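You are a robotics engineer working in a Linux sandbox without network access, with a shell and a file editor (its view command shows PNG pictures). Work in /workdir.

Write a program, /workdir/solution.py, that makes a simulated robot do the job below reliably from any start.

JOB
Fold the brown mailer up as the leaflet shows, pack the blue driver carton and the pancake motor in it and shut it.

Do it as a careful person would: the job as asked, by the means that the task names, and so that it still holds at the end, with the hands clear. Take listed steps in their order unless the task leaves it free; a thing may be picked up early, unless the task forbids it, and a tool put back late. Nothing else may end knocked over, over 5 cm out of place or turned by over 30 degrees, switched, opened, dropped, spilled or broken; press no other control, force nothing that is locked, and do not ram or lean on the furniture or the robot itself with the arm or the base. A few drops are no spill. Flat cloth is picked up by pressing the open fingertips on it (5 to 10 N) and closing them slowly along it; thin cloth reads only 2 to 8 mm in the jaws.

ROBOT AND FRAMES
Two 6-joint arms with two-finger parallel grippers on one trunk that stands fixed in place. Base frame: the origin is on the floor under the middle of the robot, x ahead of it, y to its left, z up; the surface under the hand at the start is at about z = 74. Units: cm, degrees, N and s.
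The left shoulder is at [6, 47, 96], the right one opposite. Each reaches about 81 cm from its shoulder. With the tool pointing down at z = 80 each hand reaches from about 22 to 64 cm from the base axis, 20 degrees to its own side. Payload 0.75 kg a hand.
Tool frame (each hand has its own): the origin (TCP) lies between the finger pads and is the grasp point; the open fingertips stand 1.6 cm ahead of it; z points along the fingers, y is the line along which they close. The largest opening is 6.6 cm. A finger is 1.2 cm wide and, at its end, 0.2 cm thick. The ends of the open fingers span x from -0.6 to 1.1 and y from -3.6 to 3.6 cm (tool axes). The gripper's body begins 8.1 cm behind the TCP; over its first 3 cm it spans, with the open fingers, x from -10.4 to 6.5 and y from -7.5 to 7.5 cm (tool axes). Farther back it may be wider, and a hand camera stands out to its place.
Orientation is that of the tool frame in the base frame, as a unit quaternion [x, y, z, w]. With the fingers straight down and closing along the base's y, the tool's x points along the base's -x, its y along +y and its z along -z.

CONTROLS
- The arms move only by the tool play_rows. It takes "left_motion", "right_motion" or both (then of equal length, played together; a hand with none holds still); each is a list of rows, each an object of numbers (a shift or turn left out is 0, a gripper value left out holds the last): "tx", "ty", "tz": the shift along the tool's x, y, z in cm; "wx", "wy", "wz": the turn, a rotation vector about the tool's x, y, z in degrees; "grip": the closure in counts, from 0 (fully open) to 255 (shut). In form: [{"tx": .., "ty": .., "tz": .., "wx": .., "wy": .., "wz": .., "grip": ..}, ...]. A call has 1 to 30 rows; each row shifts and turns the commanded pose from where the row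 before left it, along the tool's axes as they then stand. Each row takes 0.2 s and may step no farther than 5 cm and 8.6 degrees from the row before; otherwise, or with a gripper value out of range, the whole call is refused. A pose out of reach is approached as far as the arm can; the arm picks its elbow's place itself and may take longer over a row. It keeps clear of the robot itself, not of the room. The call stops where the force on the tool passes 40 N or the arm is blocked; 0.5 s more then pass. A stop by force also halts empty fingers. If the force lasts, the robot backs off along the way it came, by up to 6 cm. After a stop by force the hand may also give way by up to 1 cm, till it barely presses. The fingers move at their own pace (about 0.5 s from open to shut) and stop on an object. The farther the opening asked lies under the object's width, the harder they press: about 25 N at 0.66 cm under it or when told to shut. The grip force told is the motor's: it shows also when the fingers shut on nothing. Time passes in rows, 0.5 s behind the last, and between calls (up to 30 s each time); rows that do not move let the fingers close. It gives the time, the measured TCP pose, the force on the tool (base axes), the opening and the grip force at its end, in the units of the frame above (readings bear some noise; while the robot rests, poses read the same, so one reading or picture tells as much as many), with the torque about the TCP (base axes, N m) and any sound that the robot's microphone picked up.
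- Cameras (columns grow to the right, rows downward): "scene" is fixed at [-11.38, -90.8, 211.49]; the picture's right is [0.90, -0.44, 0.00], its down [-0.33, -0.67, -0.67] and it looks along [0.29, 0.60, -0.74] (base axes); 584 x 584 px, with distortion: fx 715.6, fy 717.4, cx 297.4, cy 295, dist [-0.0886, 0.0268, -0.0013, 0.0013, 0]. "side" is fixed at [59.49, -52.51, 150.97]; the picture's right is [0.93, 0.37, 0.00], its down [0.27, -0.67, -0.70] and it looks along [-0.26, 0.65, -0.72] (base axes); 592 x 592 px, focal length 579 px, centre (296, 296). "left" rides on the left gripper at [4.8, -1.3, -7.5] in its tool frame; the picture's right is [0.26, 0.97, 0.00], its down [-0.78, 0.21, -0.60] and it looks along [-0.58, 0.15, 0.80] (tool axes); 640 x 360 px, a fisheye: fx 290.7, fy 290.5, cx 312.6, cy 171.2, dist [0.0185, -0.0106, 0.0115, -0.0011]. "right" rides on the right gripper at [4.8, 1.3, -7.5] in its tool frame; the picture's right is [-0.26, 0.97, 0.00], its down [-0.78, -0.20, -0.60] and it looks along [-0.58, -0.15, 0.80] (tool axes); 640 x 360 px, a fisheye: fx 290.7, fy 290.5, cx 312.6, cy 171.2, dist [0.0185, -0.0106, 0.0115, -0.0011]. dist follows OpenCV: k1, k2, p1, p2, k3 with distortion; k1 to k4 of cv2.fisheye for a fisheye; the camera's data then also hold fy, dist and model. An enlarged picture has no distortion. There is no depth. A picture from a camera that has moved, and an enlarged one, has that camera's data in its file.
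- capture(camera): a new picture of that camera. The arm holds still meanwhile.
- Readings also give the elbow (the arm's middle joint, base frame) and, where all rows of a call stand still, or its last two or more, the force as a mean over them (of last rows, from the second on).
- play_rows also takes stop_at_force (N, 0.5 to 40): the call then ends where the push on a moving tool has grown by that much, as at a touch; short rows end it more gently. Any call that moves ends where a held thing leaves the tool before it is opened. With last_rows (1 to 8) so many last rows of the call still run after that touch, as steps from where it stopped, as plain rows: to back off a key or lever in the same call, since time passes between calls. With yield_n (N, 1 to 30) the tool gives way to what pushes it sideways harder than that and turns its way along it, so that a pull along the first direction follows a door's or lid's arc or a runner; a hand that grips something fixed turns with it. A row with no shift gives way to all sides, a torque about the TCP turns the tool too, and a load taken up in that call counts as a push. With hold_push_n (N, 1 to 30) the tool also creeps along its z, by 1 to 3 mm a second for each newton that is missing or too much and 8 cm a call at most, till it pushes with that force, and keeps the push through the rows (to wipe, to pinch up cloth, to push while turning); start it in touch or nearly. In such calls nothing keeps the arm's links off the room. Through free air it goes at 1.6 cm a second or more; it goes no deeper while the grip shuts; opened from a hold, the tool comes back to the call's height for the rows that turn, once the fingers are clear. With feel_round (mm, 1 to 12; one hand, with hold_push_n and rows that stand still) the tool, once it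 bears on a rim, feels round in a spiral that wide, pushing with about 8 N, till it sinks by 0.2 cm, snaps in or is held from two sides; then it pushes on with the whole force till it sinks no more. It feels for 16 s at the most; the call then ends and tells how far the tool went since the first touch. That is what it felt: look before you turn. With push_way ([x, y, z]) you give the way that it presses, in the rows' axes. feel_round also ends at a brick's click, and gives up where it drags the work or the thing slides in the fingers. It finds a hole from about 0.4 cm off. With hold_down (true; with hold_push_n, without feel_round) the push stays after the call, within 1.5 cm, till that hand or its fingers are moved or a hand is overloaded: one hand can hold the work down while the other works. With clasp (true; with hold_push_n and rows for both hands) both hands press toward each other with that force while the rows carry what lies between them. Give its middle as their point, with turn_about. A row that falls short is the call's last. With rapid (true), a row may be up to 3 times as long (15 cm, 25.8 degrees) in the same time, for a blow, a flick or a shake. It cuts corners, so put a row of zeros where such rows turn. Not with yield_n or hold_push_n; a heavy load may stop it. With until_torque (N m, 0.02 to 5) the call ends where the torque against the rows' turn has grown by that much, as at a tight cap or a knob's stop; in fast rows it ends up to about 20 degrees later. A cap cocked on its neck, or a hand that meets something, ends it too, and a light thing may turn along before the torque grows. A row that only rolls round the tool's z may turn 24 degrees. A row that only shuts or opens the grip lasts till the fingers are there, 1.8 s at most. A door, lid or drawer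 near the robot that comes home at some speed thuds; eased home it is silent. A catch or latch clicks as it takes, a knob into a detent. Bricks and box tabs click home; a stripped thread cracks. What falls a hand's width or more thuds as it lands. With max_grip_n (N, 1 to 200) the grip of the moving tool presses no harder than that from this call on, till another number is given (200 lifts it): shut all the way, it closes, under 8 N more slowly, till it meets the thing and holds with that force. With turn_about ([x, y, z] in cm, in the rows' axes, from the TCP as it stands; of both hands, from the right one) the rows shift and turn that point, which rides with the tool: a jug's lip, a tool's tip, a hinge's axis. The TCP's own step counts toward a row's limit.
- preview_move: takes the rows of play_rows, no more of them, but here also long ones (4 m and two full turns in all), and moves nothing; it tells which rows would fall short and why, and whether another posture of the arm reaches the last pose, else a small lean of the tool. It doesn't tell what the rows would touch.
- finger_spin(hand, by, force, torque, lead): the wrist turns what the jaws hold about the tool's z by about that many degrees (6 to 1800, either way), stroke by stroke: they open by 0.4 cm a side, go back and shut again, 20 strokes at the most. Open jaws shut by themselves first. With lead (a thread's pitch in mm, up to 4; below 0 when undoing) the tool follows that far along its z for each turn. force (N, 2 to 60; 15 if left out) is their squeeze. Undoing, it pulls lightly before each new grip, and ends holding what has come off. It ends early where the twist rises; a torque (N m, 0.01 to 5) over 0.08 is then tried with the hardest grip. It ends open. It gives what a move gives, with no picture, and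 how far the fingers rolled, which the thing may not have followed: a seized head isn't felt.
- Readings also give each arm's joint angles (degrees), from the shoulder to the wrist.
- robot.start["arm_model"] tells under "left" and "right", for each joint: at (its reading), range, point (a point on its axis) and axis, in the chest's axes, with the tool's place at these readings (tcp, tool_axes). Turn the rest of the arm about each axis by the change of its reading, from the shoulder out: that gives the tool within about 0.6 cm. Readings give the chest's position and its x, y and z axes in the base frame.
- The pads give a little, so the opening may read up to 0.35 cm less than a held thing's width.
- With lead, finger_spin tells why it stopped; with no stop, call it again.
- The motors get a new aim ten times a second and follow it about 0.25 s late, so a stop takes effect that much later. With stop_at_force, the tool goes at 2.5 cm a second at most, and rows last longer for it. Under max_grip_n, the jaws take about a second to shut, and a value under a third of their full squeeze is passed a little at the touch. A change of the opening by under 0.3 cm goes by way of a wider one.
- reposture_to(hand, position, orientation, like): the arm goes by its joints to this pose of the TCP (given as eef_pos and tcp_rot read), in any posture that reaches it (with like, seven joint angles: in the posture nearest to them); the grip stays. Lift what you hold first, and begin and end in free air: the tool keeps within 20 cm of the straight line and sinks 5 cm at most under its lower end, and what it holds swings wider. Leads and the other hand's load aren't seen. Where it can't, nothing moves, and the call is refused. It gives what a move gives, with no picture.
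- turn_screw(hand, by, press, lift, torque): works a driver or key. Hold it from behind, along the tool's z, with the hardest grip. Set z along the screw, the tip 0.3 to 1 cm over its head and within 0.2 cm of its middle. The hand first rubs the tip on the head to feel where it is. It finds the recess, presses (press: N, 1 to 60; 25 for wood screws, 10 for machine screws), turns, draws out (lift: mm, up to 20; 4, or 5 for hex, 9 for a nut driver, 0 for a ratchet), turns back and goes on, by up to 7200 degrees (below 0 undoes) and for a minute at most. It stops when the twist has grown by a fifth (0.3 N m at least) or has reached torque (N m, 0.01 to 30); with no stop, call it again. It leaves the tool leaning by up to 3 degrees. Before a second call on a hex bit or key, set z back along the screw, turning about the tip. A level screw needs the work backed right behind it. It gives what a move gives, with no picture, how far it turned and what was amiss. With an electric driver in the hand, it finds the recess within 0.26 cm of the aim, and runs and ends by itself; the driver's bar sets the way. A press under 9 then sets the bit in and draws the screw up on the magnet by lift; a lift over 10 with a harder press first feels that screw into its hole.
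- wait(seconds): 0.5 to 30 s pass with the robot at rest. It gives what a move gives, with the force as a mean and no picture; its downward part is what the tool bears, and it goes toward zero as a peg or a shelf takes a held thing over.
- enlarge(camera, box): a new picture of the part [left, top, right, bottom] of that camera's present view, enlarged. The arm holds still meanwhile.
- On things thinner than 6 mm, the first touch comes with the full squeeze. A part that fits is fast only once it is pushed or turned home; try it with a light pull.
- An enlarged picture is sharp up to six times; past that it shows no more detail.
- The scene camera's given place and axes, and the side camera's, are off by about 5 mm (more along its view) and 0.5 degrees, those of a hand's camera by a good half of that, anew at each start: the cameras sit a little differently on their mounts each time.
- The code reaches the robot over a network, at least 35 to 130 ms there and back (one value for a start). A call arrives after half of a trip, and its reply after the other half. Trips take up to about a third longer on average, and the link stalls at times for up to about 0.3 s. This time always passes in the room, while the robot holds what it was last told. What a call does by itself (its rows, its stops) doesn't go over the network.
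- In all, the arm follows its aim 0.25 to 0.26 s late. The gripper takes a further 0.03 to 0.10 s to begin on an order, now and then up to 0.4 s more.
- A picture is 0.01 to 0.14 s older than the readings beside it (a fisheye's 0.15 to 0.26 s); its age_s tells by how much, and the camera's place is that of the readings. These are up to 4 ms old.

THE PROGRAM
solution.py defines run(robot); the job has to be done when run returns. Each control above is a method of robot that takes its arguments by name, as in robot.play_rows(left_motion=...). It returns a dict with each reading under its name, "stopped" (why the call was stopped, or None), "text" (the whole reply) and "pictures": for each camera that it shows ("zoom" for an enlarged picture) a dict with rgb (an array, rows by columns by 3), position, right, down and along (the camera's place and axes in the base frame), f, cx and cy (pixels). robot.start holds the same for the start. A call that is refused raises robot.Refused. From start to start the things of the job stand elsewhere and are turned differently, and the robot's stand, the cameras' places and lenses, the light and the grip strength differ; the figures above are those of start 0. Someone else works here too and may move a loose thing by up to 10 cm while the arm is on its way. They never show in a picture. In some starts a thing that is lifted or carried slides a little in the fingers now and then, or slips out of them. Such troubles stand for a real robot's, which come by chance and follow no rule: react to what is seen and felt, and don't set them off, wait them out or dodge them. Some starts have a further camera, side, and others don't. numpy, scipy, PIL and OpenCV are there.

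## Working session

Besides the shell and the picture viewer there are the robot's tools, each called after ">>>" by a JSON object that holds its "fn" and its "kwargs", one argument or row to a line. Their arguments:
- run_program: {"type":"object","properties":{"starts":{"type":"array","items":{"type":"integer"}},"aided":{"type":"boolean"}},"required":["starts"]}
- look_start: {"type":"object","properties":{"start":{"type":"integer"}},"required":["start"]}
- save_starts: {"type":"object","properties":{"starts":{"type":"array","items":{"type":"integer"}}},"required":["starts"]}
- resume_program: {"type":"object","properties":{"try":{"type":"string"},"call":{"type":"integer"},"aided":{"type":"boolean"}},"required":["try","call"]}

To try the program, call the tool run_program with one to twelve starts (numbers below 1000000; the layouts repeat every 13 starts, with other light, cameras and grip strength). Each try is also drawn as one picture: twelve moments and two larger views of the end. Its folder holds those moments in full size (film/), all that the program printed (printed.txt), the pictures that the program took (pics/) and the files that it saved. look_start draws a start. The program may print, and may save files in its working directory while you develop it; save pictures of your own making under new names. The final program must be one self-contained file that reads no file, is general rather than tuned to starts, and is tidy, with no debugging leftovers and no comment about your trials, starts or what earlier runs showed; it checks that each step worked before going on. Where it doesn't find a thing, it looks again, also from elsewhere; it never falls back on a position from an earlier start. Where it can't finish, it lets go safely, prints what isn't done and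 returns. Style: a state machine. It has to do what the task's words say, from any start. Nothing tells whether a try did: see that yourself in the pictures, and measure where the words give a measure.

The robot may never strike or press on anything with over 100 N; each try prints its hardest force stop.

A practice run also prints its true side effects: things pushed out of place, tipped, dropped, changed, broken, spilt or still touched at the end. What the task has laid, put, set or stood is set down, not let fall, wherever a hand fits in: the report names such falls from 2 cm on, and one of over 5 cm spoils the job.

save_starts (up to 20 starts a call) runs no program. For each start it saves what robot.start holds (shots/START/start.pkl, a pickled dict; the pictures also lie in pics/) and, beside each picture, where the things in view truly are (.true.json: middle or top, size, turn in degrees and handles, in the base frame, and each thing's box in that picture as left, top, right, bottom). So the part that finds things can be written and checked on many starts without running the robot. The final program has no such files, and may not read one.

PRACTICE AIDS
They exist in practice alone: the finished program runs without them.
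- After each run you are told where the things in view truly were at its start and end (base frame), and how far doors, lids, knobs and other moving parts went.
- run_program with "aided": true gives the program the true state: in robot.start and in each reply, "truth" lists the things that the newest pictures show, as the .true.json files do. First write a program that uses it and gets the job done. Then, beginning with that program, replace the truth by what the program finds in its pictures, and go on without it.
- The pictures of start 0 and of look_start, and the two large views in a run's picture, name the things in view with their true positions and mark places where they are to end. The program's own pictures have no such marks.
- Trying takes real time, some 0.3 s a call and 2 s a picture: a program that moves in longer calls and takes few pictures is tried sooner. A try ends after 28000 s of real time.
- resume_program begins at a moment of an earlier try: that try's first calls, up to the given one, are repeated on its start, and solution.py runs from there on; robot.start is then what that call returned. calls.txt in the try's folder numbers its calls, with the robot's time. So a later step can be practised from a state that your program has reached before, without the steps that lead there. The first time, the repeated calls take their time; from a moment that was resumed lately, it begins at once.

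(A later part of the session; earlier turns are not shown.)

```bash
cd /workdir && cat src/40_job.py dev/dbg.py dev/r.py dev/b.sh dev/o.sh
```

```text
# ---------------------------------------------------------------- the job
# Poses are written for the left hand in the mailer's axes and mirrored for the right one.

WIDE = 6.6
TIP = vec(0.4, 0, FINGER_END)
WORK_PLACE = vec(34.8, 8, 24)
SQUARE_PLACE = vec(35, 0, 0)


def tilt(out=0, back=0, spin=0):
    """Fingers down, the hand spun about them and then leaning to its own side and toward the robot."""
    return turn((-out, -back, 0)) @ rz(spin) @ DOWN


def pad(gap):
    """The end of one finger's pad; the sign of gap picks the finger."""
    return TIP + vec(0, gap / 2, 0)


def closure(gap):
    return 255 * (1 - gap / WIDE)


def other(hand):
    return HANDS[hand == "left"]


class Job(Eyes):
    def way(self, hand, point, attitude, tip=TIP, grip=None, push=(0, 0, 0), off=0):
        """The pose that puts the tool's point tip there, or off cm short of it."""
        M = np.diag([1, SIGN[hand], 1])
        R = self.box.axes @ M @ attitude @ M
        return Way(self.box.point(*M @ point) - R @ M @ tip - off * R[:, 2], R, grip, self.box.axes @ M @ push)

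    def where(self, hand, tip=TIP):
        """Where the tool's point tip is, in the terms of way."""
        M = np.diag([1, SIGN[hand], 1])
        p, R = self.arms[hand].pose
        return M @ self.box.axes.T @ (p + R @ M @ tip - self.box.point(0, 0, 0))

    def go(self, hand, path, speed=3.0, **options):
        return self.move({hand: path}, speed, **options)

    def park(self, hand, grip=None):
        return self.way(hand, (-2, 27, 14), tilt(), grip=grip)

    def press(self, hand, point, attitude, force, tip=TIP):
        """Set the tip down from just above the point and bear on it. Gives the height at which it stands."""
        self.go(hand, self.way(hand, point + 0.7 * UP, attitude, tip), 2, free=True)
        self.go(hand, [self.way(hand, point, attitude, tip), self.way(hand, point, attitude, tip, push=-force * UP)], 0.4, rest=1)
        self.show(f'pressed {self.where(hand, tip)}', (hand,))
        return self.where(hand, tip)[2]

    def lift(self, hands, by=3.0):
        goals = {hand: self.arms[hand].goal for hand in hands}
        self.move({hand: [Way(goal.p + 0.3 * UP, goal.R), Way(goal.p + by * UP, goal.R)] for hand, goal in goals.items()}, 1.5, free=True)

    def back_off(self):
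        """Draw both hands out along their fingers and raise them."""
        paths = {}
        for hand, arm in self.arms.items():
            p, R = arm.pose
            out = p - 5 * R[:, 2] * (p[2] < TABLE + 12)
            paths[hand] = [Way(out, R), Way(vec(*out[:2], max(out[2], TABLE + 10)), R)]
        self.move(paths, 1.5, free=True, max_grip_n=200)

    def drag(self, place):
        spot, attitude = vec(0, 19.5, CARD), tilt(12)
        def both(up=0, grip=None):
            return {hand: self.way(hand, spot + up * UP, attitude, grip=grip) for hand in HANDS}
        self.move(both(10, SHUT), 4, free=True, swing=True)
        self.move(both(0.7), 2, free=True)
        self.move(both(), 0.4, rest=4, hold_push_n=6)
        start, steps = self.box.place, []
        for share in (0.25, 0.5, 0.75, 1):
            self.box.place = start + share * (place - start)
            steps.append(both())
        self.move({hand: [step[hand] for step in steps] for hand in HANDS}, 0.3, rest=2, hold_push_n=6)
        self.lift(HANDS, 6)
        self.look('dragged')

    def hold(self, hand, spot, attitude, force=15, brace=0, above=9):
        """Pin the card to the table with shut fingertips, braced by brace newtons along u."""
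        self.go(hand, self.way(hand, vec(*spot, above), attitude, grip=SHUT), 4, free=True, swing=True)
        self.press(hand, vec(*spot, CARD), attitude, force)
        if brace:
            self.go(hand, self.way(hand, (*spot, CARD), attitude, push=(brace, 0, -force)))

    def hook(self, hand, pivot, axis, edge, heading, follow, force=8):
        """Start a flat flap by friction: a fingertip slides along the table into its edge, pushes on it and goes up.

        Gives the poses along the flap's arc, in which the hand turns with it for follow degrees.
        """
        pivot, outward, edge = vec(*pivot, 0), vec(cos(heading), sin(heading), 0), vec(*edge, 0)
        attitude, finger = turn(8 * np.cross(UP, outward)) @ tilt(spin=heading - 78), pad(WIDE) - (0.5, 0, 0)
        start = edge + 0.8 * outward

        def raised(angle, out=0, push=force):
            Q = turn(axis * angle)
            return self.way(hand, pivot + Q @ (edge + out * outward - pivot), turn(axis * min(angle, follow)) @ attitude, finger,
                            push=Q @ (min(1, angle / 15) * UP / 5 - outward) * push)

        self.go(hand, self.way(hand, start + 4 * UP, attitude, finger, OPEN), 4, free=True, swing=True)
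        edge[2] = self.press(hand, start, attitude, 2, finger)
        self.go(hand, [self.way(hand, edge, attitude, finger, push=-down * UP - inward * outward)
                       for down, inward in ((1, 2), (3, force), (0, force))], 0.12, rest=1)
        self.show(f'at edge {self.where(hand, finger)}')
        self.go(hand, raised(np.degrees(2 / np.linalg.norm(np.cross(axis, edge - pivot)))), 0.15)
        self.show(f'started {self.where(hand, finger)}')
        return raised

    def crease_back(self):
        self.hold("right", (0, -0.5), tilt(25, 14), 15, brace=3)
        top = 42
        raised = self.hook("left", (5.9, 0), PANELS["back"].axis, (22.65, 9.9), 19.5, top)
        self.go("left", [raised(a) for a in np.linspace(11, top, 7)], 0.8, rest=5)
        self.go("left", [raised(0.8 * top, 0, 4), raised(0.55 * top, 0, 2), raised(0.45 * top, 1, 0), raised(top, 2, 0)], 1.5, free=True)
        self.lift(["right"], 8)
        self.look('creased')

    def front_wall(self):
        hand, finger, v = "right", pad(-WIDE), 7.0

        def arc(angle, r, along=0):
            attitude = tilt(np.interp(angle, (70, 150), (6, 28)), np.interp(angle, (0, 40, 100, 150), (20, 22, 10, 2)), -90)
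            return self.way(hand, vec(-5.9 - r * cos(angle), v, r * sin(angle)), attitude, finger, push=along * vec(sin(angle), 0, cos(angle)))

        bend = self.box.angles["back"]
        self.move({hand: arc(15, 9)._replace(grip=OPEN), "left": self.way("left", (14, 2, 7), tilt(15, 5), grip=SHUT)}, 4, free=True, swing=True)
        self.go("left", self.way("left", (14, 2, 1 + 8 * sin(bend)), tilt(15, 5)), free=True)
        self.go("left", [self.way("left", (14, 2, CARD), tilt(15, 5), push=-f * UP) for f in (0, 6)], 0.6)
        self.peek('pinned', (-3, 0, 2), 14, hs=HANDS)
        reach = 6.2 - 8.4 * sin(min(bend, 13) - 2.3)
        self.go(hand, [arc(3, 7.2), arc(3, reach)], 1, rest=1)
        self.peek(f'under {self.where(hand, finger)}', (-7, -7, 2), 10, hs=HANDS)
        self.lift(["left"], 6)
        self.peek('let go', (-7, -7, 2), 10, hs=HANDS)
        spot, attitude = vec(2, -3, CARD), tilt(40, -14)
        self.go("left", [self.way("left", spot + 5 * UP, attitude), self.way("left", spot + 1.5 * UP, attitude)], free=True)
        self.go("left", [self.way("left", spot, attitude, push=-8 * UP), self.way("left", spot, attitude, push=(-2, 0, -15))], 0.4)
        self.peek(f'held {self.where(hand, finger)}', (-7, -7, 2), 10, hs=HANDS)
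        P = (-7, -7, 2)
        self.go(hand, [arc(8, min(reach, 5.3), 3), arc(22, 5.1, 4), arc(40, 5.1, 4)], 0.5)
        self.peek('40', P, 10, hs=HANDS)
        self.go(hand, [arc(a, 5.2, 4.5) for a in np.linspace(55, 135, 8)], 1)
        self.peek('135', P, 10, hs=HANDS)
        self.call("wait", seconds=5)
        self.peek(f'dwelt {self.where(hand, finger)}', P, 10, hs=HANDS)
        self.go(hand, [arc(a, 5.2) for a in (125, 110, 95, 80, 68)] + [arc(72, 11)], 1.5, free=True)
        self.box.angles["front"] = 83
        self.lift(["left"], 8)
        self.look('front done')

    def back_wall(self):
        """Carry the lid over in the open left hand, which straddles the tuck's edge."""
        hand, finger, r = "left", pad(WIDE), 19.5

        def arc(angle, v=6.5, along=0):
            lean = [np.interp(angle, (0, 100, 150), ends) for ends in ((60, 60, 46), (0, 0, -28), (0, -80, -90))]
            return self.way(hand, vec(5.9 + r * cos(angle), v, r * sin(angle)), tilt(*lean), finger, OPEN, along * vec(-sin(angle), 0, cos(angle)))

        self.hold("right", (-1, 0), tilt(30, 8), 15)
        self.peek('held', (15, 5, 4), 16, hs=HANDS)
        bend = self.box.angles["back"]
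        low = np.clip(bend - 8, 1, 60)
        self.go(hand, arc(low + 15, 14), 4, free=True, swing=True)
        self.go(hand, [arc(low, 10), arc(low)], 1.5, free=True)
        self.peek('under', (20, 8, 2), 10, hs=HANDS)
        if bend < 25:
            self.go(hand, [arc(a, along=1.3) for a in np.linspace(low + 10, 66, 6)], 2, rest=10)
            self.peek('66', hs=HANDS)
            self.go(hand, [arc(a) for a in (55, 45, 35, 27)], 2, free=True)
        self.lift(["right"], 2)
        self.go("right", self.way("right", (0, 15, 2), tilt(45)), free=True)
        self.look('hopped', hs=HANDS)
        self.press("right", vec(0, 15, CARD), tilt(45), 15)
        self.go(hand, [arc(a, along=min(1.3, (a - 30) / 30)) for a in np.linspace(35, 100, 7)], 2)
        self.peek('100', hs=HANDS)
        self.go(hand, [arc(a, along=1.4) for a in np.linspace(110, 146, 5)], 2)
        self.peek('146', hs=HANDS)
        self.call("wait", seconds=5)
        self.peek(f'dwelt {self.where(hand, finger)}', hs=HANDS)
        self.go(hand, [arc(a) for a in np.linspace(135, 72, 7)] + [arc(72, 17)], 3, free=True)
        self.box.angles["back"] = 80
        self.lift(["right"], 6)
        self.look('back done')

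    def fold_ear(self, hand, wall):
        """Sweep an ear round with shut fingers, well past the square, so that it stays about square."""
        ear, m = f"left {wall} ear", 1 if wall == "back" else -1

        def arc(angle, along=0, reach=13.8):
            point, ahead = (self.box.spot(ear, m * 9.6, reach, z, **{ear: angle}) for z in (-CARD, 1 - CARD))
            return self.way(hand, point, tilt(63, np.interp(angle, (0, 150), (-5, 15)), -72) if m > 0 else tilt(63, -12, -85), grip=SHUT, push=along * (ahead - point))

        start = self.box.angles[f"{hand} {wall} ear"] - 22
        self.go(hand, arc(start, 0, 19), 4, free=True, swing=True)
        self.go(hand, arc(start), 2, free=True)
        self.go(hand, [arc(a, 1.7) for a in np.linspace(start + 25, 152, 9)], 1)
        self.peek('bent', (0, 8 * SIGN[hand], 3), 10, hs=HANDS)
        self.call("wait", seconds=4)
        self.go(hand, [arc(130), arc(105), arc(80), arc(75, 0, 19)], 2, free=True)
        self.peek('ear', (0, 8 * SIGN[hand], 3), 10, hs=HANDS)

    def ears(self, hand):
        self.enter(other(hand), 15)
        self.look('held')
        for wall in ("front", "back"):
            self.fold_ear(hand, wall)
        self.go(hand, Way(self.arms[hand].goal.p + self.box.axes @ vec(0, 8 * SIGN[hand], 5), self.arms[hand].goal.R), free=True)
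        self.look('ears')

    def crease_side(self, hand):
        raised = self.hook(hand, (0, 16.48), vec(1, 0, 0), (0.4, 23.0), 90, 0)
        self.go(hand, [raised(a, 0, 12) for a in (24, 34, 44, 54)], 0.2, rest=8)
        self.peek('hooked', (0, 18 * SIGN[hand], 4), 10, hs=HANDS)
        self.go(hand, [raised(42, 0, 10), raised(30, 0, 5), raised(28, 1, 0), raised(35, 6, 0)], 0.6, free=True)
        self.look('let go', (0, 14 * SIGN[hand], 4), 12, hs=HANDS)

    def square_walls(self, hand):
        """Lay the open fingers on both ears and draw them down and together, which stands the front and back wall up."""
        def lying(v, z, gap, force=0):
            return self.way(hand, (0, v, z), tilt(66, 0, -90), TIP + (0.5, 0, 0), closure(gap), (0, 0, -force))

        self.go(hand, lying(20, 9, WIDE), 4, free=True, swing=True)
        self.go(hand, [lying(8.3, 8.3, 5.6), lying(8.3, 7, 5.6)], 2, free=True)
        for step in ((6.5, 5.6, 3), (6.1, 4.3, 5), (5.6, 3, 6), (5.2, 1.8, 7), (4.9, 1, 10)):
            self.go(hand, lying(8.3, *step), 0.3, rest=1)
            self.peek(f'{step}', (0, 8 * SIGN[hand], 4), 10, hs=HANDS)

    def side_wall(self, hand):
        """Raise the side flap, roll its inner wall over with one finger while the other backs the outer wall, and pinch."""
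        u, hinge = -1.7, 9.83
        P = (0, 9 * SIGN[hand], 4)

        def rise(v, z, out, gap=0):
            return self.way(hand, (u, v, z), tilt(out), pad(-gap), closure(gap))

        def roll(out, back, gap, z):
            return self.way(hand, (u, hinge + 0.2, z), tilt(out, back), pad(gap), closure(gap))

        self.go(hand, rise(26, 6, 50), 4, free=True, swing=True)
        self.go(hand, [rise(24, 1.6, 50), rise(21.5, 1.2, 50)], 2, free=True)
        self.go(hand, [rise(18.7, 1.4, 50), rise(17.6, 3.6, 55), rise(16.2, 5.8, 58, 3), rise(13.5, 8.2, 58, WIDE), rise(10, 9.8, 58, WIDE)], 0.8)
        self.peek('up', P, 9, hs=HANDS)
        for step in ((58, 0, WIDE, 4.5), (45, 3, WIDE, 4.5), (35, 6, 6.3, 4.5), (22, 14, 6, 4.5), (10, 23, 5.5, 4),
                     (0, 26, 4.5, 3.3), (0, 26, 3, 3.1), (0, 26, 1.8, 3.1), (0, 26, 0.6, 3.1)):
            self.go(hand, roll(*step), 0.5, rest=2)
            self.peek(f'{step} {self.arms[hand].gap}', P, 9, hs=HANDS)

    def enter(self, hand, force):
        """Pin the floor between the standing walls."""
        self.go(hand, self.way(hand, (-1.2, 26, 12), tilt(20, 4, 90), grip=SHUT), 4, free=True, swing=True)
        self.hold(hand, (-1.2, 2), tilt(20, 4, 90), force, above=11)

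    def leave(self, hand):
        self.go(hand, [self.way(hand, (-1.2, v, z), tilt(20, 4, 90)) for v, z in ((2, 0.6), (4, 10), (26, 12))], free=True)

    def shift(self, hand, at, to, yaw):
        R = rz(yaw) @ DOWN
        def over(xy, z, grip=None):
            return Way(vec(*xy, TABLE + FINGER_END + z), R, grip)
        self.go(hand, over(at, 8, OPEN), 4, free=True, swing=True)
        self.go(hand, over(at, 0.35), 2, free=True)
        self.go(hand, over(at, 0.35, SHUT), rest=4, max_grip_n=15)
        self.go(hand, [over(at, 1.5), over(to, 1.5), over(to, 0.3)], 2)
        self.go(hand, over(to, 0.3, OPEN), rest=2)
        self.go(hand, over(to, 10), 3, free=True, max_grip_n=200)


import pickle, time, builtins
np.set_printoptions(precision=2,suppress=True,linewidth=200)
_out=open('out.txt','w')
def print(*a):
    _out.write(' '.join(map(str,a))+'\n'); _out.flush()
LONG={'front wall':'front','back wall':'back','lid':'lid','tuck flap':'tuck'}
for s_ in HANDS:
    for a_,b_ in (('front ear','front ear'),('back ear','back ear'),('outer wall','outer'),('wall top','top'),('inner wall','inner'),('lid wing','wing')): LONG[s_+' '+a_]=s_+' '+b_
SHORT={n:(n[0].upper()+''.join(w[0] for w in n.split()[1:]) if n not in('lid','tuck') else n) for n in HINGES}
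class DRig(Rig):
    def __init__(s,robot):
        Rig.__init__(s,robot); s.T={}; s.n=0; s.A={}
        s.cams={c:{k:v for k,v in p.items() if k!='rgb'} for c,p in robot.start.get('pictures',{}).items()}
        s.note(robot.start)
    def note(s,r):
        s.fresh={t['name'].replace('brown mailer ',''):t for t in r.get('truth',[])}; s.T.update(s.fresh); s.t=r.get('time_s',getattr(s,'t',0))
        s.A.update({LONG[n]:t['now'] for n,t in s.fresh.items() if 'now' in t})
    def call(s,name,**k):
        r=Rig.call(s,name,**k); s.n+=1; s.note(r)
        if r['stopped']: print('STOP',s.n,r['stopped'][:110] if not VERBOSE else r['text'])
        for l in r['text'].split('\n'):
            if 'sound' in l or 'click' in l or 'thud' in l or 'short' in l or 'heard' in l: print('   NOTE',s.n,l[:200])
        return r
    def move(s,*a,**k):
        s.swinging=k.get('swing',False); return Rig.move(s,*a,**k)
    def angles(s):
        m=s.T.get('brown mailer')
        if not m: return ''
        return f"box {m['centre']} {m['yaw']+90} t{m['tilt']} "+' '.join(f"{SHORT[LONG[n]]}={t['now']:.1f}" for n,t in sorted(s.fresh.items()) if 'now' in t and abs(t['now'])>=(1.5 if n.split()[-1] in ('ear','wing') else .6))
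    def show(s,tag,hs=HANDS,ang=False):
        print(f'[{s.n} {s.t:.0f}s] {tag}',*[f'| {h[0]} e={s.arms[h].pose[0]-s.arms[h].goal[0]} F={s.arms[h].force.round().astype(int)}' for h in hs],'| '+s.angles() if ang else '')
    def zoom(s,P,half,cam='scene'):
        c=s.cams[cam]; u,v=project(c,P); k=half*c['f']/np.linalg.norm(P-c['position'])
        return s.call('enlarge',camera=cam,box=[int(max(0,u-k)),int(max(0,v-k)),int(min(583,u+k)),int(min(583,v+k))])
    def true_box(s):
        m=s.T['brown mailer']; return Mailer(*m['centre'][:2],m['yaw']+90,s.A)
MOCK=False; VERBOSE=False
class Eyes(DRig):
    START=7
    def __init__(s,robot):
        DRig.__init__(s,robot); robot.job=s; s.moving=set(); s.box=Mailer(*WORK_PLACE)
        if not MOCK:
            for h in HANDS: s.arms[h].cal=np.array(CALFIX[(s.START,h)])
            if 'brown mailer' in s.T: s.box=s.true_box()
    def look(s,tag='',P=(0,0,3),half=22,cam='scene',hs=(),keep=False):
        if MOCK: return
        if cam in HANDS or cam not in s.cams:
            r=s.call('capture',camera=cam)
            if cam not in HANDS: s.cams[cam]={k:v for k,v in r['pictures'][cam].items() if k!='rgb'}
        else: s.zoom(s.box.point(*P),half,cam)
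        s.show(tag,hs,True)
        if not keep and 'brown mailer' in s.T:
            b=s.true_box(); s.box=Mailer(*b.place,{**s.box.angles,**s.A})
    def on(s,hand,tip,panel):
        if MOCK: return ''
        s.zoom(s.box.point(10,0,3),20); b=s.true_box(); b.place=s.box.place; R,t=b.frames()[panel]; p,Q=s.arms[hand].pose
        return R.T@(p+Q@(tip*(1,SIGN[hand],1))-t)
    def peek(s,*a,**k): s.look(*a,keep=True,**k)

def attempt(j,f,*a,n=2,**k):
    for i in range(n):
        try: return f(*a,**k)
        except Trouble as e:
            print('TROUBLE',str(e)[:80]); j.peek('trouble'); j.back_off(); j.look('backed off')
    raise SystemExit

def run(robot):
    j=Job(robot); j.look('start',(0,0,3),10)
    j.box.angles.update(front=69,back=71)
    if MOCK:
        j.box=Mailer(35,0,0,{'front':70,'back':72,'lid':4,'left front ear':88,'left back ear':88})
        j.move({'left':j.way('left',(3,15,4),tilt(63,0,-72),grip=SHUT),'right':j.way('right',(-1.2,15,12),tilt(20,4,90))},swing=True)
    hand='left'; j.go(hand, Way(j.arms[hand].goal.p + j.box.axes @ vec(0, 8 * SIGN[hand], 5), j.arms[hand].goal.R), free=True)
    j.go('right',j.way('right',(-1.2,26,12),tilt(20,4,90)),free=True)
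    j.moving={'right front ear','right back ear'}
    j.ears('right')
    if MOCK: j.box.angles.update({k:88 for k in j.moving})
    j.moving={'right outer','right top','right inner'}
    j.crease_side('right')
    j.leave('left')
    if MOCK: j.box.angles.update(front=90,back=91)
    j.square_walls('left')
    j.side_wall('right')
#!/bin/bash
cd /workdir; cat src/00_head.py src/10_arm.py src/20_mailer.py dev/proj.py dev/calfix.py dev/dbg.py src/40_job.py "$@" > solution.py
#!/bin/bash
cd /workdir; d=$(ls -d runs/* | tail -1); cat $d/out.txt; tail -5 $d/printed.txt; python3 dev/m.py - "${1:--}" ${2:-400}; date +%T
```

```bash
cd /workdir && cat runs/058_start7/out.txt; echo ------; cat runs/059_start7/out.txt; cat dev/m.py dev/geo.py dev/mock.py dev/ov.py; ls runs/058_start7 runs/058_start7/pics
```

```text
[1 238s] start | box [35.4, 0.9, 74.1] 0.0 t0 Lbe=86.5 Lfe=89.6
[5 249s] pressed [-1.22  1.93  0.45] | r e=[-0.03  0.07  0.15] F=[-5 -8 21] 
[8 254s] pressed [ 0.23 23.76  0.05] | l e=[-0.17 -0.04  0.05] F=[ 1  0 13] 
[9 258s] at edge [ 0.25 23.01  0.05] | l e=[-0.18 -0.01 -0.02] F=[-7 13  4] | r e=[-0.    0.07  0.15] F=[-3 -5 23] 
[10 261s] started [ 0.29 22.72  2.05] | l e=[-0.13  0.02  0.01] F=[-2 10 -5] | r e=[-0.    0.06  0.15] F=[-3 -4 23] 
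[12 262s] 24 | l e=[-0.03 -0.06  0.23] F=[-1 12 -3] | r e=[0.02 0.04 0.15] F=[-3 -4 23] | box [35.5, 1.0, 74.1] 0.0 t0 B=71.0 F=68.6 Lbe=86.5 Lfe=89.6 Li=13.8 Lt=12.7
[14 264s] 32 | l e=[-0.06 -0.07  0.25] F=[ 0 11 -1] | r e=[0.02 0.04 0.15] F=[-3 -4 23] | box [35.5, 0.9, 74.1] 0.0 t0 B=71.0 F=68.6 Lbe=86.5 Lfe=89.6 Li=21.0 Lt=14.0
[16 266s] 40 | l e=[-0.03 -0.18  0.29] F=[-1 11  1] | r e=[0.02 0.04 0.15] F=[-2 -3 22] | box [35.5, 0.9, 74.1] 0.0 t0 B=71.0 F=68.6 Lbe=86.5 Lfe=89.6 Li=31.8 Lt=13.1
[18 268s] 48 | l e=[-0.04 -0.34  0.38] F=[1 6 1] | r e=[0.02 0.04 0.15] F=[-2 -4 23] | box [35.5, 0.9, 74.1] 0.0 t0 B=71.0 F=68.6 Lbe=86.5 Lfe=89.6 Li=43.1 Lt=12.0
[20 269s] 56 | l e=[-0.07 -0.48  0.35] F=[ 2  5 -1] | r e=[0.02 0.04 0.15] F=[-2 -4 23] | box [35.5, 0.9, 74.1] 0.0 t0 B=71.0 F=68.6 Lbe=86.5 Lfe=89.6 Li=53.9 Lt=10.8
[22 272s] hooked | l e=[-0.14 -0.6   0.43] F=[2 5 0] | r e=[0.03 0.05 0.15] F=[-2 -5 23] | box [35.5, 0.9, 74.1] 0.0 t0 B=71.0 F=68.6 Lbe=86.5 Lfe=89.6 Li=54.9 Lt=10.8
[24 276s] let go | l e=[-0.2  -0.11  0.05] F=[ 6 -4 -5] | r e=[0.02 0.05 0.15] F=[-2 -4 22] | box [35.5, 0.9, 74.1] 0.0 t0 B=71.0 F=68.6 Lbe=86.5 Lfe=89.6 Li=28.3 lid=3.4
[28 284s] half | l e=[0.02 0.11 0.  ] F=[ 4 -1 -6] | r e=[0.02 0.06 0.15] F=[-2 -4 22] | box [35.5, 1.0, 74.1] 0.0 t0 B=71.0 F=68.6 Lbe=86.5 Lfe=89.6 Li=38.3 Lo=32.8 Lt=6.2
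[30 286s] up | l e=[0.13 0.08 0.02] F=[ 0  2 -6] | r e=[0.05 0.07 0.16] F=[-2 -4 21] | box [35.5, 1.0, 74.1] 0.0 t0 B=71.0 F=68.6 Lbe=86.5 Lfe=89.6 Li=37.7 Lo=76.0 Lt=5.1
[32 288s] (58, 0, 6.6, 4.5) | l e=[ 0.12  0.14 -0.08] F=[-5  5  4] | r e=[0.05 0.07 0.16] F=[-2 -2 22] | box [35.5, 1.0, 74.1] 0.0 t0 B=71.0 F=68.6 Lbe=93.9 Lfe=93.5 Li=40.3 Lo=91.6 Lt=6.4
[34 290s] (45, 3, 6.6, 4.5) | l e=[0.25 0.13 0.16] F=[ 1  2 -3] | r e=[0.05 0.07 0.16] F=[-3 -3 21] | box [35.5, 1.0, 74.1] 0.0 t0 B=71.0 F=68.6 Lbe=105.5 Lfe=103.8 Li=46.9 Lo=95.2 Lt=8.9
[36 291s] (35, 6, 6.3, 4.5) | l e=[0.29 0.09 0.26] F=[ 1  1 -3] | r e=[0.05 0.07 0.16] F=[-2 -2 23] | box [35.5, 1.0, 74.1] 0.0 t0 B=70.8 F=68.6 Lbe=108.0 Lfe=106.3 Li=56.4 Lo=96.1 Lt=12.5
[38 292s] (25, 12, 6, 4.5) | l e=[0.37 0.05 0.2 ] F=[-4  5  3] | r e=[0.05 0.07 0.16] F=[-2 -4 21] | box [35.5, 1.0, 74.1] 0.0 t0 B=70.2 F=68.5 Lbe=109.6 Lfe=107.8 Li=70.4 Lo=96.7 Lt=14.0
[41 298s] (12, 18, 5.5, 4) 5.49 | l e=[ 0.15 -0.01  0.16] F=[-4  6  3] | r e=[-0.13  0.15  0.03] F=[ 6  5 -3] | box [35.5, 0.8, 74.1] 0.0 t0 B=69.2 F=68.4 Lbe=105.4 Lfe=104.8 Li=99.4 Lo=95.6 Lt=11.4 lid=3.4
[43 300s] (0, 20, 4.5, 3) 4.64 | l e=[ 0.39 -0.99  1.71] F=[-3  5 20] | r e=[-0.15  0.13  0.03] F=[ 6  4 -2] | box [36.0, 0.4, 74.1] 2.0 t0 B=68.8 F=68.0 Lbe=99.9 Lfe=99.6 Li=104.4 Lo=93.8 Lt=13.8 lid=3.3
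[45 301s] (0, 20, 3, 2.5) 4.1 | l e=[ 0.41 -1.2   2.17] F=[ 2 -4 13] | r e=[-0.17  0.13  0.04] F=[ 4  3 -4] | box [36.0, 0.3, 74.1] 2.0 t0 B=68.5 F=67.7 Lbe=89.5 Lfe=89.4 Li=111.3 Lo=89.8 Lt=13.1 lid=3.3
[47 303s] (0, 20, 1.8, 2.5) 4.06 | l e=[ 0.34 -1.61  2.2 ] F=[  4 -10  11] | r e=[-0.18  0.12  0.04] F=[ 4  3 -3] | box [35.9, 0.5, 74.1] 1.0 t0 B=68.6 F=67.8 Lbe=89.5 Lfe=89.4 Li=111.6 Lo=89.8 Lt=12.9 lid=3.2
[49 304s] (0, 20, 0.6, 2.5) 4.02 | l e=[ 0.21 -1.74  2.21] F=[  3 -11  11] | r e=[-0.19  0.12  0.05] F=[ 5  3 -4] | box [35.7, 0.9, 74.1] 1.0 t0 B=68.8 F=68.0 Lbe=89.5 Lfe=89.4 Li=111.8 Lo=89.8 Lt=12.8 lid=3.1
------
[1 238s] start | box [35.4, 0.9, 74.1] 0.0 t0 Lbe=86.5 Lfe=89.6
[7 255s] pressed [-1.2   2.05  0.49] | l e=[0.01 0.05 0.19] F=[-5  7 22] 
[8 255s] held | box [35.5, 0.8, 74.1] 1.0 t0 B=71.0 F=68.6 Lbe=86.5 Lfe=89.6 lid=3.5
[12 267s] bent | l e=[0.01 0.04 0.19] F=[-2  4 23] | r e=[-0.35  0.08 -0.09] F=[2 0 3] | box [35.5, 0.8, 74.1] 1.0 t0 B=71.0 F=66.0 Lbe=86.5 Lfe=89.6 lid=3.4 Rfe=155.5
[15 274s] ear | l e=[0.02 0.03 0.19] F=[-2  4 23] | r e=[-0.09  0.25  0.24] F=[-5 -2  3] | box [35.5, 0.7, 74.1] 1.0 t0 B=71.0 F=66.0 Lbe=86.5 Lfe=89.6 Rfe=90.6
[19 282s] bent | l e=[0.02 0.03 0.19] F=[-1  3 23] | r e=[ 0.23 -0.13 -0.01] F=[-4 -6  5] | box [35.5, 0.7, 74.1] 1.0 t0 B=69.1 F=66.0 Lbe=86.5 Lfe=89.6 lid=3.4 Rbe=153.1 Rfe=90.6
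[22 289s] ear | l e=[0.03 0.02 0.19] F=[-2  4 22] | r e=[-0.14  0.15 -0.02] F=[ 5  2 -7] | box [35.5, 0.7, 74.1] 1.0 t0 B=68.3 F=66.0 Lbe=86.4 Lfe=89.6 Rbe=88.8 Rfe=90.6
[24 291s] ears | box [35.5, 0.7, 74.1] 1.0 t0 B=68.3 F=66.0 Lbe=86.4 Lfe=89.6 lid=3.4 Rbe=88.8 Rfe=90.6
[27 299s] pressed [ 0.3  23.79  0.03] | r e=[-0.12  0.01  0.03] F=[-4 -4  8] 
[28 303s] at edge [ 0.3  23.    0.07] | l e=[0.04 0.02 0.18] F=[-2  3 22] | r e=[-0.12  0.02  0.01] F=[ -6 -13   5] 
[29 306s] started [ 0.47 22.78  1.88] | l e=[0.08 0.06 0.18] F=[-2  5 23] | r e=[ 0.05 -0.09 -0.12] F=[ 1 -9 -6] 
[31 313s] hooked | l e=[0.08 0.06 0.19] F=[-2  3 22] | r e=[0.02 0.55 0.36] F=[ 2 -4  1] | box [35.6, 0.8, 74.1] 1.0 t0 B=68.3 F=66.0 Lbe=86.4 Lfe=89.6 Rbe=88.8 Rfe=90.6 Ri=52.1 Rt=10.7
[33 317s] let go | l e=[0.08 0.05 0.19] F=[-3  3 22] | r e=[-0.05 -0.09 -0.13] F=[ 7  4 -5] | box [35.6, 0.8, 74.1] 1.0 t0 B=68.3 F=66.0 Lbe=86.4 Lfe=89.6 lid=3.4 Rbe=88.8 Rfe=90.6 Ri=25.5 Rt=1.1
[38 331s] (6.5, 5.6, 3) | l e=[-0.08 -0.04 -0.13] F=[-2  3  4] | r e=[-0.12 -0.21 -0.01] F=[ 4  3 -4] | box [35.6, 0.8, 74.1] 1.0 t0 B=68.3 F=66.3 Lbe=86.4 Lfe=89.7 lid=3.4 Ri=25.5 Rt=1.1
[40 333s] (6.1, 4.3, 5) | l e=[-0.14 -0.1   0.  ] F=[-3  2  7] | r e=[-0.12 -0.21  0.  ] F=[ 3  2 -3] | box [35.4, 0.8, 74.1] 2.0 t0 B=68.3 F=69.7 Lbe=87.5 Lfe=89.8 lid=3.4 Ri=25.5 Rt=1.1
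[42 334s] (5.6, 3, 6) | l e=[-0.2  -0.26  0.22] F=[-5  3 14] | r e=[-0.13 -0.22  0.01] F=[ 4  2 -3] | box [35.4, 0.8, 74.1] 1.0 t0 B=71.7 F=70.5 Lbe=88.9 Lfe=91.4 lid=3.2 Ri=25.5 Rt=1.1
[44 335s] (5.2, 1.8, 7) | l e=[-0.46  0.06 -0.62] F=[-3  3  5] | r e=[-0.15 -0.21  0.01] F=[ 4  2 -4] | box [35.3, 0.8, 74.1] 2.0 t0 B=72.7 F=71.6 Lbe=86.6 Lfe=89.8 lid=3.1 Ri=25.5 Rt=1.1
[46 337s] (4.9, 1, 10) | l e=[-0.7   0.21 -1.06] F=[-3  2  4] | r e=[-0.15 -0.22  0.03] F=[ 3  1 -3] | box [35.3, 0.8, 74.1] 2.0 t0 B=72.7 F=72.0 Lbe=86.5 Lfe=89.5 lid=3.1 Ri=25.5 Rt=1.1
[50 346s] up | l e=[-0.46  0.29 -1.1 ] F=[-2  3  2] | r e=[-0.03 -0.13 -0.1 ] F=[-1 -2 -6] | box [35.7, 8.8, 75.8] 0.0 t8 B=70.8 F=71.5 Lbe=121.3 Lfe=143.8 Lo=6.3 Lt=1.6 lid=3.1 Rbe=88.6 Rfe=90.4 Ri=40.2 Ro=11.8 Rt=7.2
[52 349s] (58, 0, 6.6, 4.5) 6.57 | l e=[-0.36  0.34 -1.1 ] F=[-2  2  3] | r e=[-0.1  -0.06 -0.12] F=[-4 -5  4] | box [35.0, 13.3, 76.6] 2.0 t11 B=71.1 F=71.2 Lbe=86.3 Lfe=129.8 Lo=7.2 lid=3.0 Rbe=88.5 Rfe=90.3 Ri=32.1 Ro=6.7 Rt=4.1
[54 351s] (45, 3, 6.6, 4.5) 6.57 | l e=[-0.36  0.33 -1.11] F=[-1  2  3] | r e=[-0.09 -0.05 -0.13] F=[ 1  0 -6] | box [34.1, 15.7, 76.7] 2.0 t11 B=69.5 F=71.2 Lbe=86.2 Lfe=89.5 Lo=4.3 lid=3.0 Rbe=88.5 Rfe=90.3 Ri=31.9 Ro=5.5 Rt=3.6
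[56 352s] (35, 6, 6.3, 4.5) 6.3 | l e=[-0.37  0.31 -1.12] F=[-1  1  2] | r e=[-0.05 -0.04 -0.03] F=[ 1  0 -5] | box [33.8, 18.1, 74.1] 1.0 t0 B=66.4 F=71.2 Lbe=86.2 Lfe=89.4 lid=3.2 Rbe=88.5 Rfe=90.3 Ri=25.2 Rt=0.7
[58 355s] (22, 14, 6, 4.5) 5.97 | l e=[-0.38  0.31 -1.13] F=[0 1 2] | r e=[-0.09  0.07  0.03] F=[-1 -4  3] | box [33.8, 18.1, 74.1] 1.0 t0 B=66.4 F=71.2 Lbe=86.2 Lfe=89.4 lid=3.2 Rbe=88.5 Rfe=90.3 Ri=25.2 Rt=0.7
[60 357s] (10, 23, 5.5, 4) 5.49 | l e=[-0.39  0.31 -1.14] F=[-1  2  2] | r e=[-0.13  0.04  0.01] F=[-3 -7  3] | box [33.8, 18.1, 74.1] 1.0 t0 B=66.4 F=71.2 Lbe=86.2 Lfe=89.4 lid=3.2 Rbe=88.5 Rfe=90.3 Ri=25.2 Rt=0.7
[62 359s] (0, 26, 4.5, 3.3) 4.5 | l e=[-0.39  0.3  -1.15] F=[-1  1  1] | r e=[-0.12  0.02  0.01] F=[-3 -7  3] | box [33.8, 18.1, 74.1] 1.0 t0 B=66.4 F=71.2 Lbe=86.2 Lfe=89.4 lid=3.2 Rbe=88.5 Rfe=90.3 Ri=25.2 Rt=0.7
[64 360s] (0, 26, 3, 3.1) 2.98 | l e=[-0.42  0.31 -1.16] F=[-1  1  1] | r e=[-0.03 -0.09 -0.05] F=[ 4  9 -5] | box [33.8, 18.1, 74.1] 1.0 t0 B=66.4 F=71.2 Lbe=86.2 Lfe=89.4 lid=3.2 Rbe=88.5 Rfe=90.3 Ri=25.2 Rt=0.7
[66 362s] (0, 26, 1.8, 3.1) 1.76 | l e=[-0.42  0.31 -1.17] F=[0 0 1] | r e=[-0.06 -0.03 -0.05] F=[ 4  9 -6] | box [33.8, 18.1, 74.1] 1.0 t0 B=66.4 F=71.2 Lbe=86.2 Lfe=89.4 lid=3.2 Rbe=88.5 Rfe=90.3 Ri=25.2 Rt=0.7
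[68 363s] (0, 26, 0.6, 3.1) 0.57 | l e=[-0.43  0.31 -1.17] F=[0 0 2] | r e=[-0.04 -0.04 -0.09] F=[ 4  9 -5] | box [33.8, 18.1, 74.1] 1.0 t0 B=66.4 F=71.2 Lbe=86.2 Lfe=89.4 lid=3.2 Rbe=88.5 Rfe=90.3 Ri=25.2 Rt=0.7
import sys,glob
from PIL import Image, ImageDraw
run=sorted(glob.glob('/workdir/runs/*'))[-1] if sys.argv[1]=='-' else glob.glob(f'/workdir/runs/{sys.argv[1]}*')[0]
fs=[f for f in sorted(glob.glob(run+'/pics/*.png')) if not f.split('/')[-1].startswith('000')]
if len(sys.argv)>2 and sys.argv[2]!='-': fs=eval('fs['+sys.argv[2]+']')
S=int(sys.argv[3]) if len(sys.argv)>3 else 400
C=min(len(fs),max(1,1600//S)); W=Image.new('RGB',(C*S,((len(fs)-1)//C+1)*S))
for i,f in enumerate(fs):
    im=Image.open(f).convert('RGB'); im.thumbnail((S,S)); ImageDraw.Draw(im).text((3,3),f.split('/')[-1][:-4],fill=(255,0,0)); W.paste(im,((i%C)*S,(i//C)*S))
W.save('/workdir/pics/a.png'); print(run,len(fs))
"""Dry run of solution.py on an ideal robot: joint limits, singularity, table, stand, hand-to-hand and panel clearance."""
import sys,os,builtins
os.chdir('/tmp')
exec(open('/workdir/solution.py').read())
from scipy.spatial import cKDTree
def boxpts(x,y,z,st=.7):
    g=[np.linspace(a,b,max(2,int(abs(b-a)/st)+1)) for a,b in (x,y,z)]; P=np.stack(np.meshgrid(*g),-1).reshape(-1,3)
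    k=np.zeros(len(P),bool)
    for i,(a,b) in enumerate((x,y,z)): k|=(P[:,i]==a)|(P[:,i]==b)
    return P[k]
def finger(gap,sg):
    P=[]
    for z in np.linspace(1.6,-7.2,19):
        x0=np.interp(-z,[-1.6,5.3,6,7.2],[-.12,-2.9,-2.1,-2.1]);x1=np.interp(-z,[-1.6,4.7,6,7.2],[.9,2.9,2.1,2.1])
        y0=np.interp(-z,[-1.6,6,7.2],[0,.7,.7]);y1=np.interp(-z,[-1.6,3.5,5.5,7.2],[.15,2.4,2.7,2.7])
        P+=[(x,sg*(gap/2+y),z) for x in np.linspace(x0,x1,5) for y in (y0,y1)]
    return np.array(P)
def parts(h,q,gap):
    p,R,ax,pt=links(h,q); m=-SIGN[h]
    F=np.vstack([finger(gap,1),finger(gap,-1)])
    L=dict(tips=F[F[:,2]>-2.5],fingers=F[F[:,2]<=-2.5],rail=np.vstack([boxpts((-2.1,2.1),(-7.5,7.5),(-10,-7.2)),boxpts((-3.7,3.1),(-4,4),(-10.7,-9.5))]),
      eye=boxpts((2,6.5),(m*1.3-1,m*1.3+1),(-9.4,-7.2)),d405=np.vstack([boxpts((-10.4,-6.3),(-2.6,2.6),(-13.5,-9.2)),boxpts((-6.3,-2),(-1.5,1.5),(-13.4,-11))]),wrist=boxpts((-3,3),(-3,3),(-22,-10.7),1))
    L={k:v@R.T+p for k,v in L.items()}
    d=unit(pt[3]-pt[2]); e=ax[4]; f=np.cross(d,e)
    L['fore']=boxpts((-2.5,2.5),(-3,3),(0,30),1.5)@np.array([f,e,d])+pt[2]
    return L
def panel_dist(P,box):
    out={}
    for n,(R,t) in box.frames().items():
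        Q=(P-t)@R; o=PANELS[n].outline; a,b=o,np.roll(o,-1,0); x,y=Q[:,0,None],Q[:,1,None]
        ins=(((a[:,1]>y)!=(b[:,1]>y))&(x<(b[:,0]-a[:,0])*(y-a[:,1])/(b[:,1]-a[:,1]+1e-12)+a[:,0])).sum(1)%2==1
        e=b-a; s=np.clip(((Q[:,None,:2]-a)*e).sum(2)/(e*e).sum(1),0,1); d2=np.linalg.norm(Q[:,None,:2]-a-s[...,None]*e,axis=2).min(1)*~ins
        out[n]=np.hypot(d2,np.maximum(0,np.abs(Q[:,2])-.15)).min()
    return out

MOCK=True
class G(Job):
    def __init__(s,place=WORK_PLACE,**ang):
        s.box=Mailer(*place,{k.replace('_',' '):v for k,v in ang.items()})
def check(h,w,box,gap=0,skip=(),tips=False,others=None,near=None):
    """clearances of a pose: dict name->margin (>=0 fine)"""
    q=inverse(h,w.p,w.R,near); out={}
    out['reach']=57.5-np.linalg.norm(w.p-20*w.R[:,2]-shoulder(h)); out['q5']=(abs(q[4])-18)/10
    out['lim']=(np.minimum(q-LIMITS[0],LIMITS[1]-q).min()-5)/10
    P=parts(h,q,gap); X=np.vstack([v for k,v in P.items() if k!='tips'])
    out['table']=X[:,2].min()-74.5
    out['stand']=np.maximum(X[:,0]-18.0,X[:,2]-85.5).min()
    X=X[X[:,2]<101]
    for n,d in panel_dist(X,box).items():
        if n not in skip: out[n]=d-.4
    if tips:
        for n,d in panel_dist(P['tips'],box).items():
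            if n not in tips and n not in skip: out[n]=min(out[n],d-.2)
    if others is not None: out['hands']=cKDTree(others).query(X)[0].min()-1.5
    return out,q,np.vstack(list(P.values()))
def worst(o,n=3): return ', '.join(f'{k} {v:.1f}' for k,v in sorted(o.items(),key=lambda kv:kv[1])[:n])
import builtins; print=builtins.print
exec(open('/workdir/dev/geo.py').read())
class Mock:
    class Refused(Exception): pass
    def __init__(s):
        s.q={'left':vec(16,9.4,79.6,0,91.9,16),'right':vec(30,20,79.6,0,80,30)}; s.gap={h:6.6 for h in HANDS}; s.t=0; s.job=None; s.start=s.reply(); s.n=0
    def reply(s):
        r=dict(stopped=None,text='',time_s=s.t,pictures={})
        for h in HANDS:
            p,R=forward(h,s.q[h]); r.update({h+'_eef_pos':p,h+'_tcp_rot':Rotation.from_matrix(R).as_quat(),h+'_joint angles':np.insert(s.q[h],2,0),h+'_finger_gap':s.gap[h],h+'_wrist_force':[0,0,0]})
        return r
    def wait(s,seconds): s.t+=seconds; s.n+=1; return s.reply()
    def play_rows(s,left_motion=None,right_motion=None,**k):
        s.n+=1; M={h:m for h,m in zip(HANDS,(left_motion,right_motion)) if m}; W={}
        def low(key,v,lim):
            if v<lim: W[key]=min(W.get(key,99),v)
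        for i in range(len(next(iter(M.values())))):
            for h,m in M.items():
                r=m[i]; p,R=forward(h,s.q[h]); p,R=p+R@vec(r['tx'],r['ty'],r['tz']),R@turn((r['wx'],r['wy'],r['wz']))
                q=inverse(h,p,R,s.q[h]); low(h[0]+' -jointstep',-np.abs(q-s.q[h]).max(),-13); s.q[h]=q
                if 'grip' in r: s.gap[h]=6.6*(1-r['grip']/255)
                low(h[0]+' q5',abs(q[4]),16); low(h[0]+' reach',60.6-np.linalg.norm(p-20*R[:,2]-shoulder(h)),2.5)
                for j in range(6): low(f'{h[0]} limit{j+1}',min(q[j]-LIMITS[0,j],LIMITS[1,j]-q[j]),4)
            if i%2 and i<len(next(iter(M.values())))-1: continue
            P={h:parts(h,s.q[h],s.gap[h]) for h in HANDS}
            for h in M:
                for n,X in P[h].items():
                    if n!='tips': low(f'{h[0]} {n}-table',X[:,2].min()-74,1)
                    low(f'{h[0]} {n}-stand',np.hypot(np.maximum(0,X[:,0]-17.2),np.maximum(0,X[:,2]-84.5)).min(),1.0)
                    strict=getattr(s.job,'swinging',False)
                    if s.job and s.job.box and (n!='tips' or strict) and X[:,2].min()<100:
                        for pn,d in panel_dist(X,s.job.box).items():
                            if strict or pn not in s.job.moving: low(f'{h[0]} {n}-{pn}',d,1.5 if strict else .7)
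            A,B=[np.vstack(list(P[h].values())) for h in HANDS]; low('hands',cKDTree(A).query(B,distance_upper_bound=3)[0].min(),2)
        s.t+=.2*(i+1)+.7
        import traceback; fr=[f for f in traceback.extract_stack() if f.name not in('call','move','play_rows','go','<module>','run','transit')][-2:]
        if W or '-v' in sys.argv: builtins.print(s.n,'/'.join(f'{f.name}:{f.lineno}' for f in fr),*[s.q[h].round().astype(int) for h in M],'; '.join(f'{k} {v:.1f}' for k,v in W.items()))
        return s.reply()
Arm.trail=lambda s,q: np.zeros((6,11)); SOFTNESS=0; MOCK=True
r=Mock(); run(r); builtins.print('time',round(r.t),'calls',r.n)
exec(open('/workdir/dev/geo.py').read())
import json
from PIL import Image
def load(f):
    c=json.load(open(f[:-4]+'.json')); c={k:(np.array(v) if isinstance(v,list) else v) for k,v in c.items()}; c['rgb']=np.array(Image.open(f).convert('RGB')); return c
def draw(im,c,box,col,names=None,S=1):
    for n,(R,t) in box.frames().items():
        if names and n not in names: continue
        o=PANELS[n].outline; P=np.c_[o,np.zeros(len(o))]; 
        Q=np.vstack([np.linspace(a,b,8) for a,b in zip(P,np.roll(P,-1,0))])@R.T+t
        uv=np.array([project(c,q) for q in Q]); cv2.polylines(im,[(((uv+.5)*S-.5)*16).astype(np.int32)],True,col,1,cv2.LINE_AA,4)
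runs/058_start7:
calls.txt
film
film.png
out.txt
pics
printed.txt
solution.py

runs/058_start7/pics:
162_zoom.json
162_zoom.png
163_scene.json
163_scene.png
175_zoom.json
175_zoom.png
177_zoom.json
177_zoom.png
180_zoom.json
180_zoom.png
182_zoom.json
182_zoom.png
184_zoom.json
184_zoom.png
186_zoom.json
186_zoom.png
188_zoom.json
188_zoom.png
193_zoom.json
193_zoom.png
195_zoom.json
195_zoom.png
197_zoom.json
197_zoom.png
199_zoom.json
199_zoom.png
201_zoom.json
201_zoom.png
203_zoom.json
203_zoom.png
207_zoom.json
207_zoom.png
209_zoom.json
209_zoom.png
211_zoom.json
211_zoom.png
213_zoom.json
213_zoom.png
215_zoom.json
215_zoom.png
```

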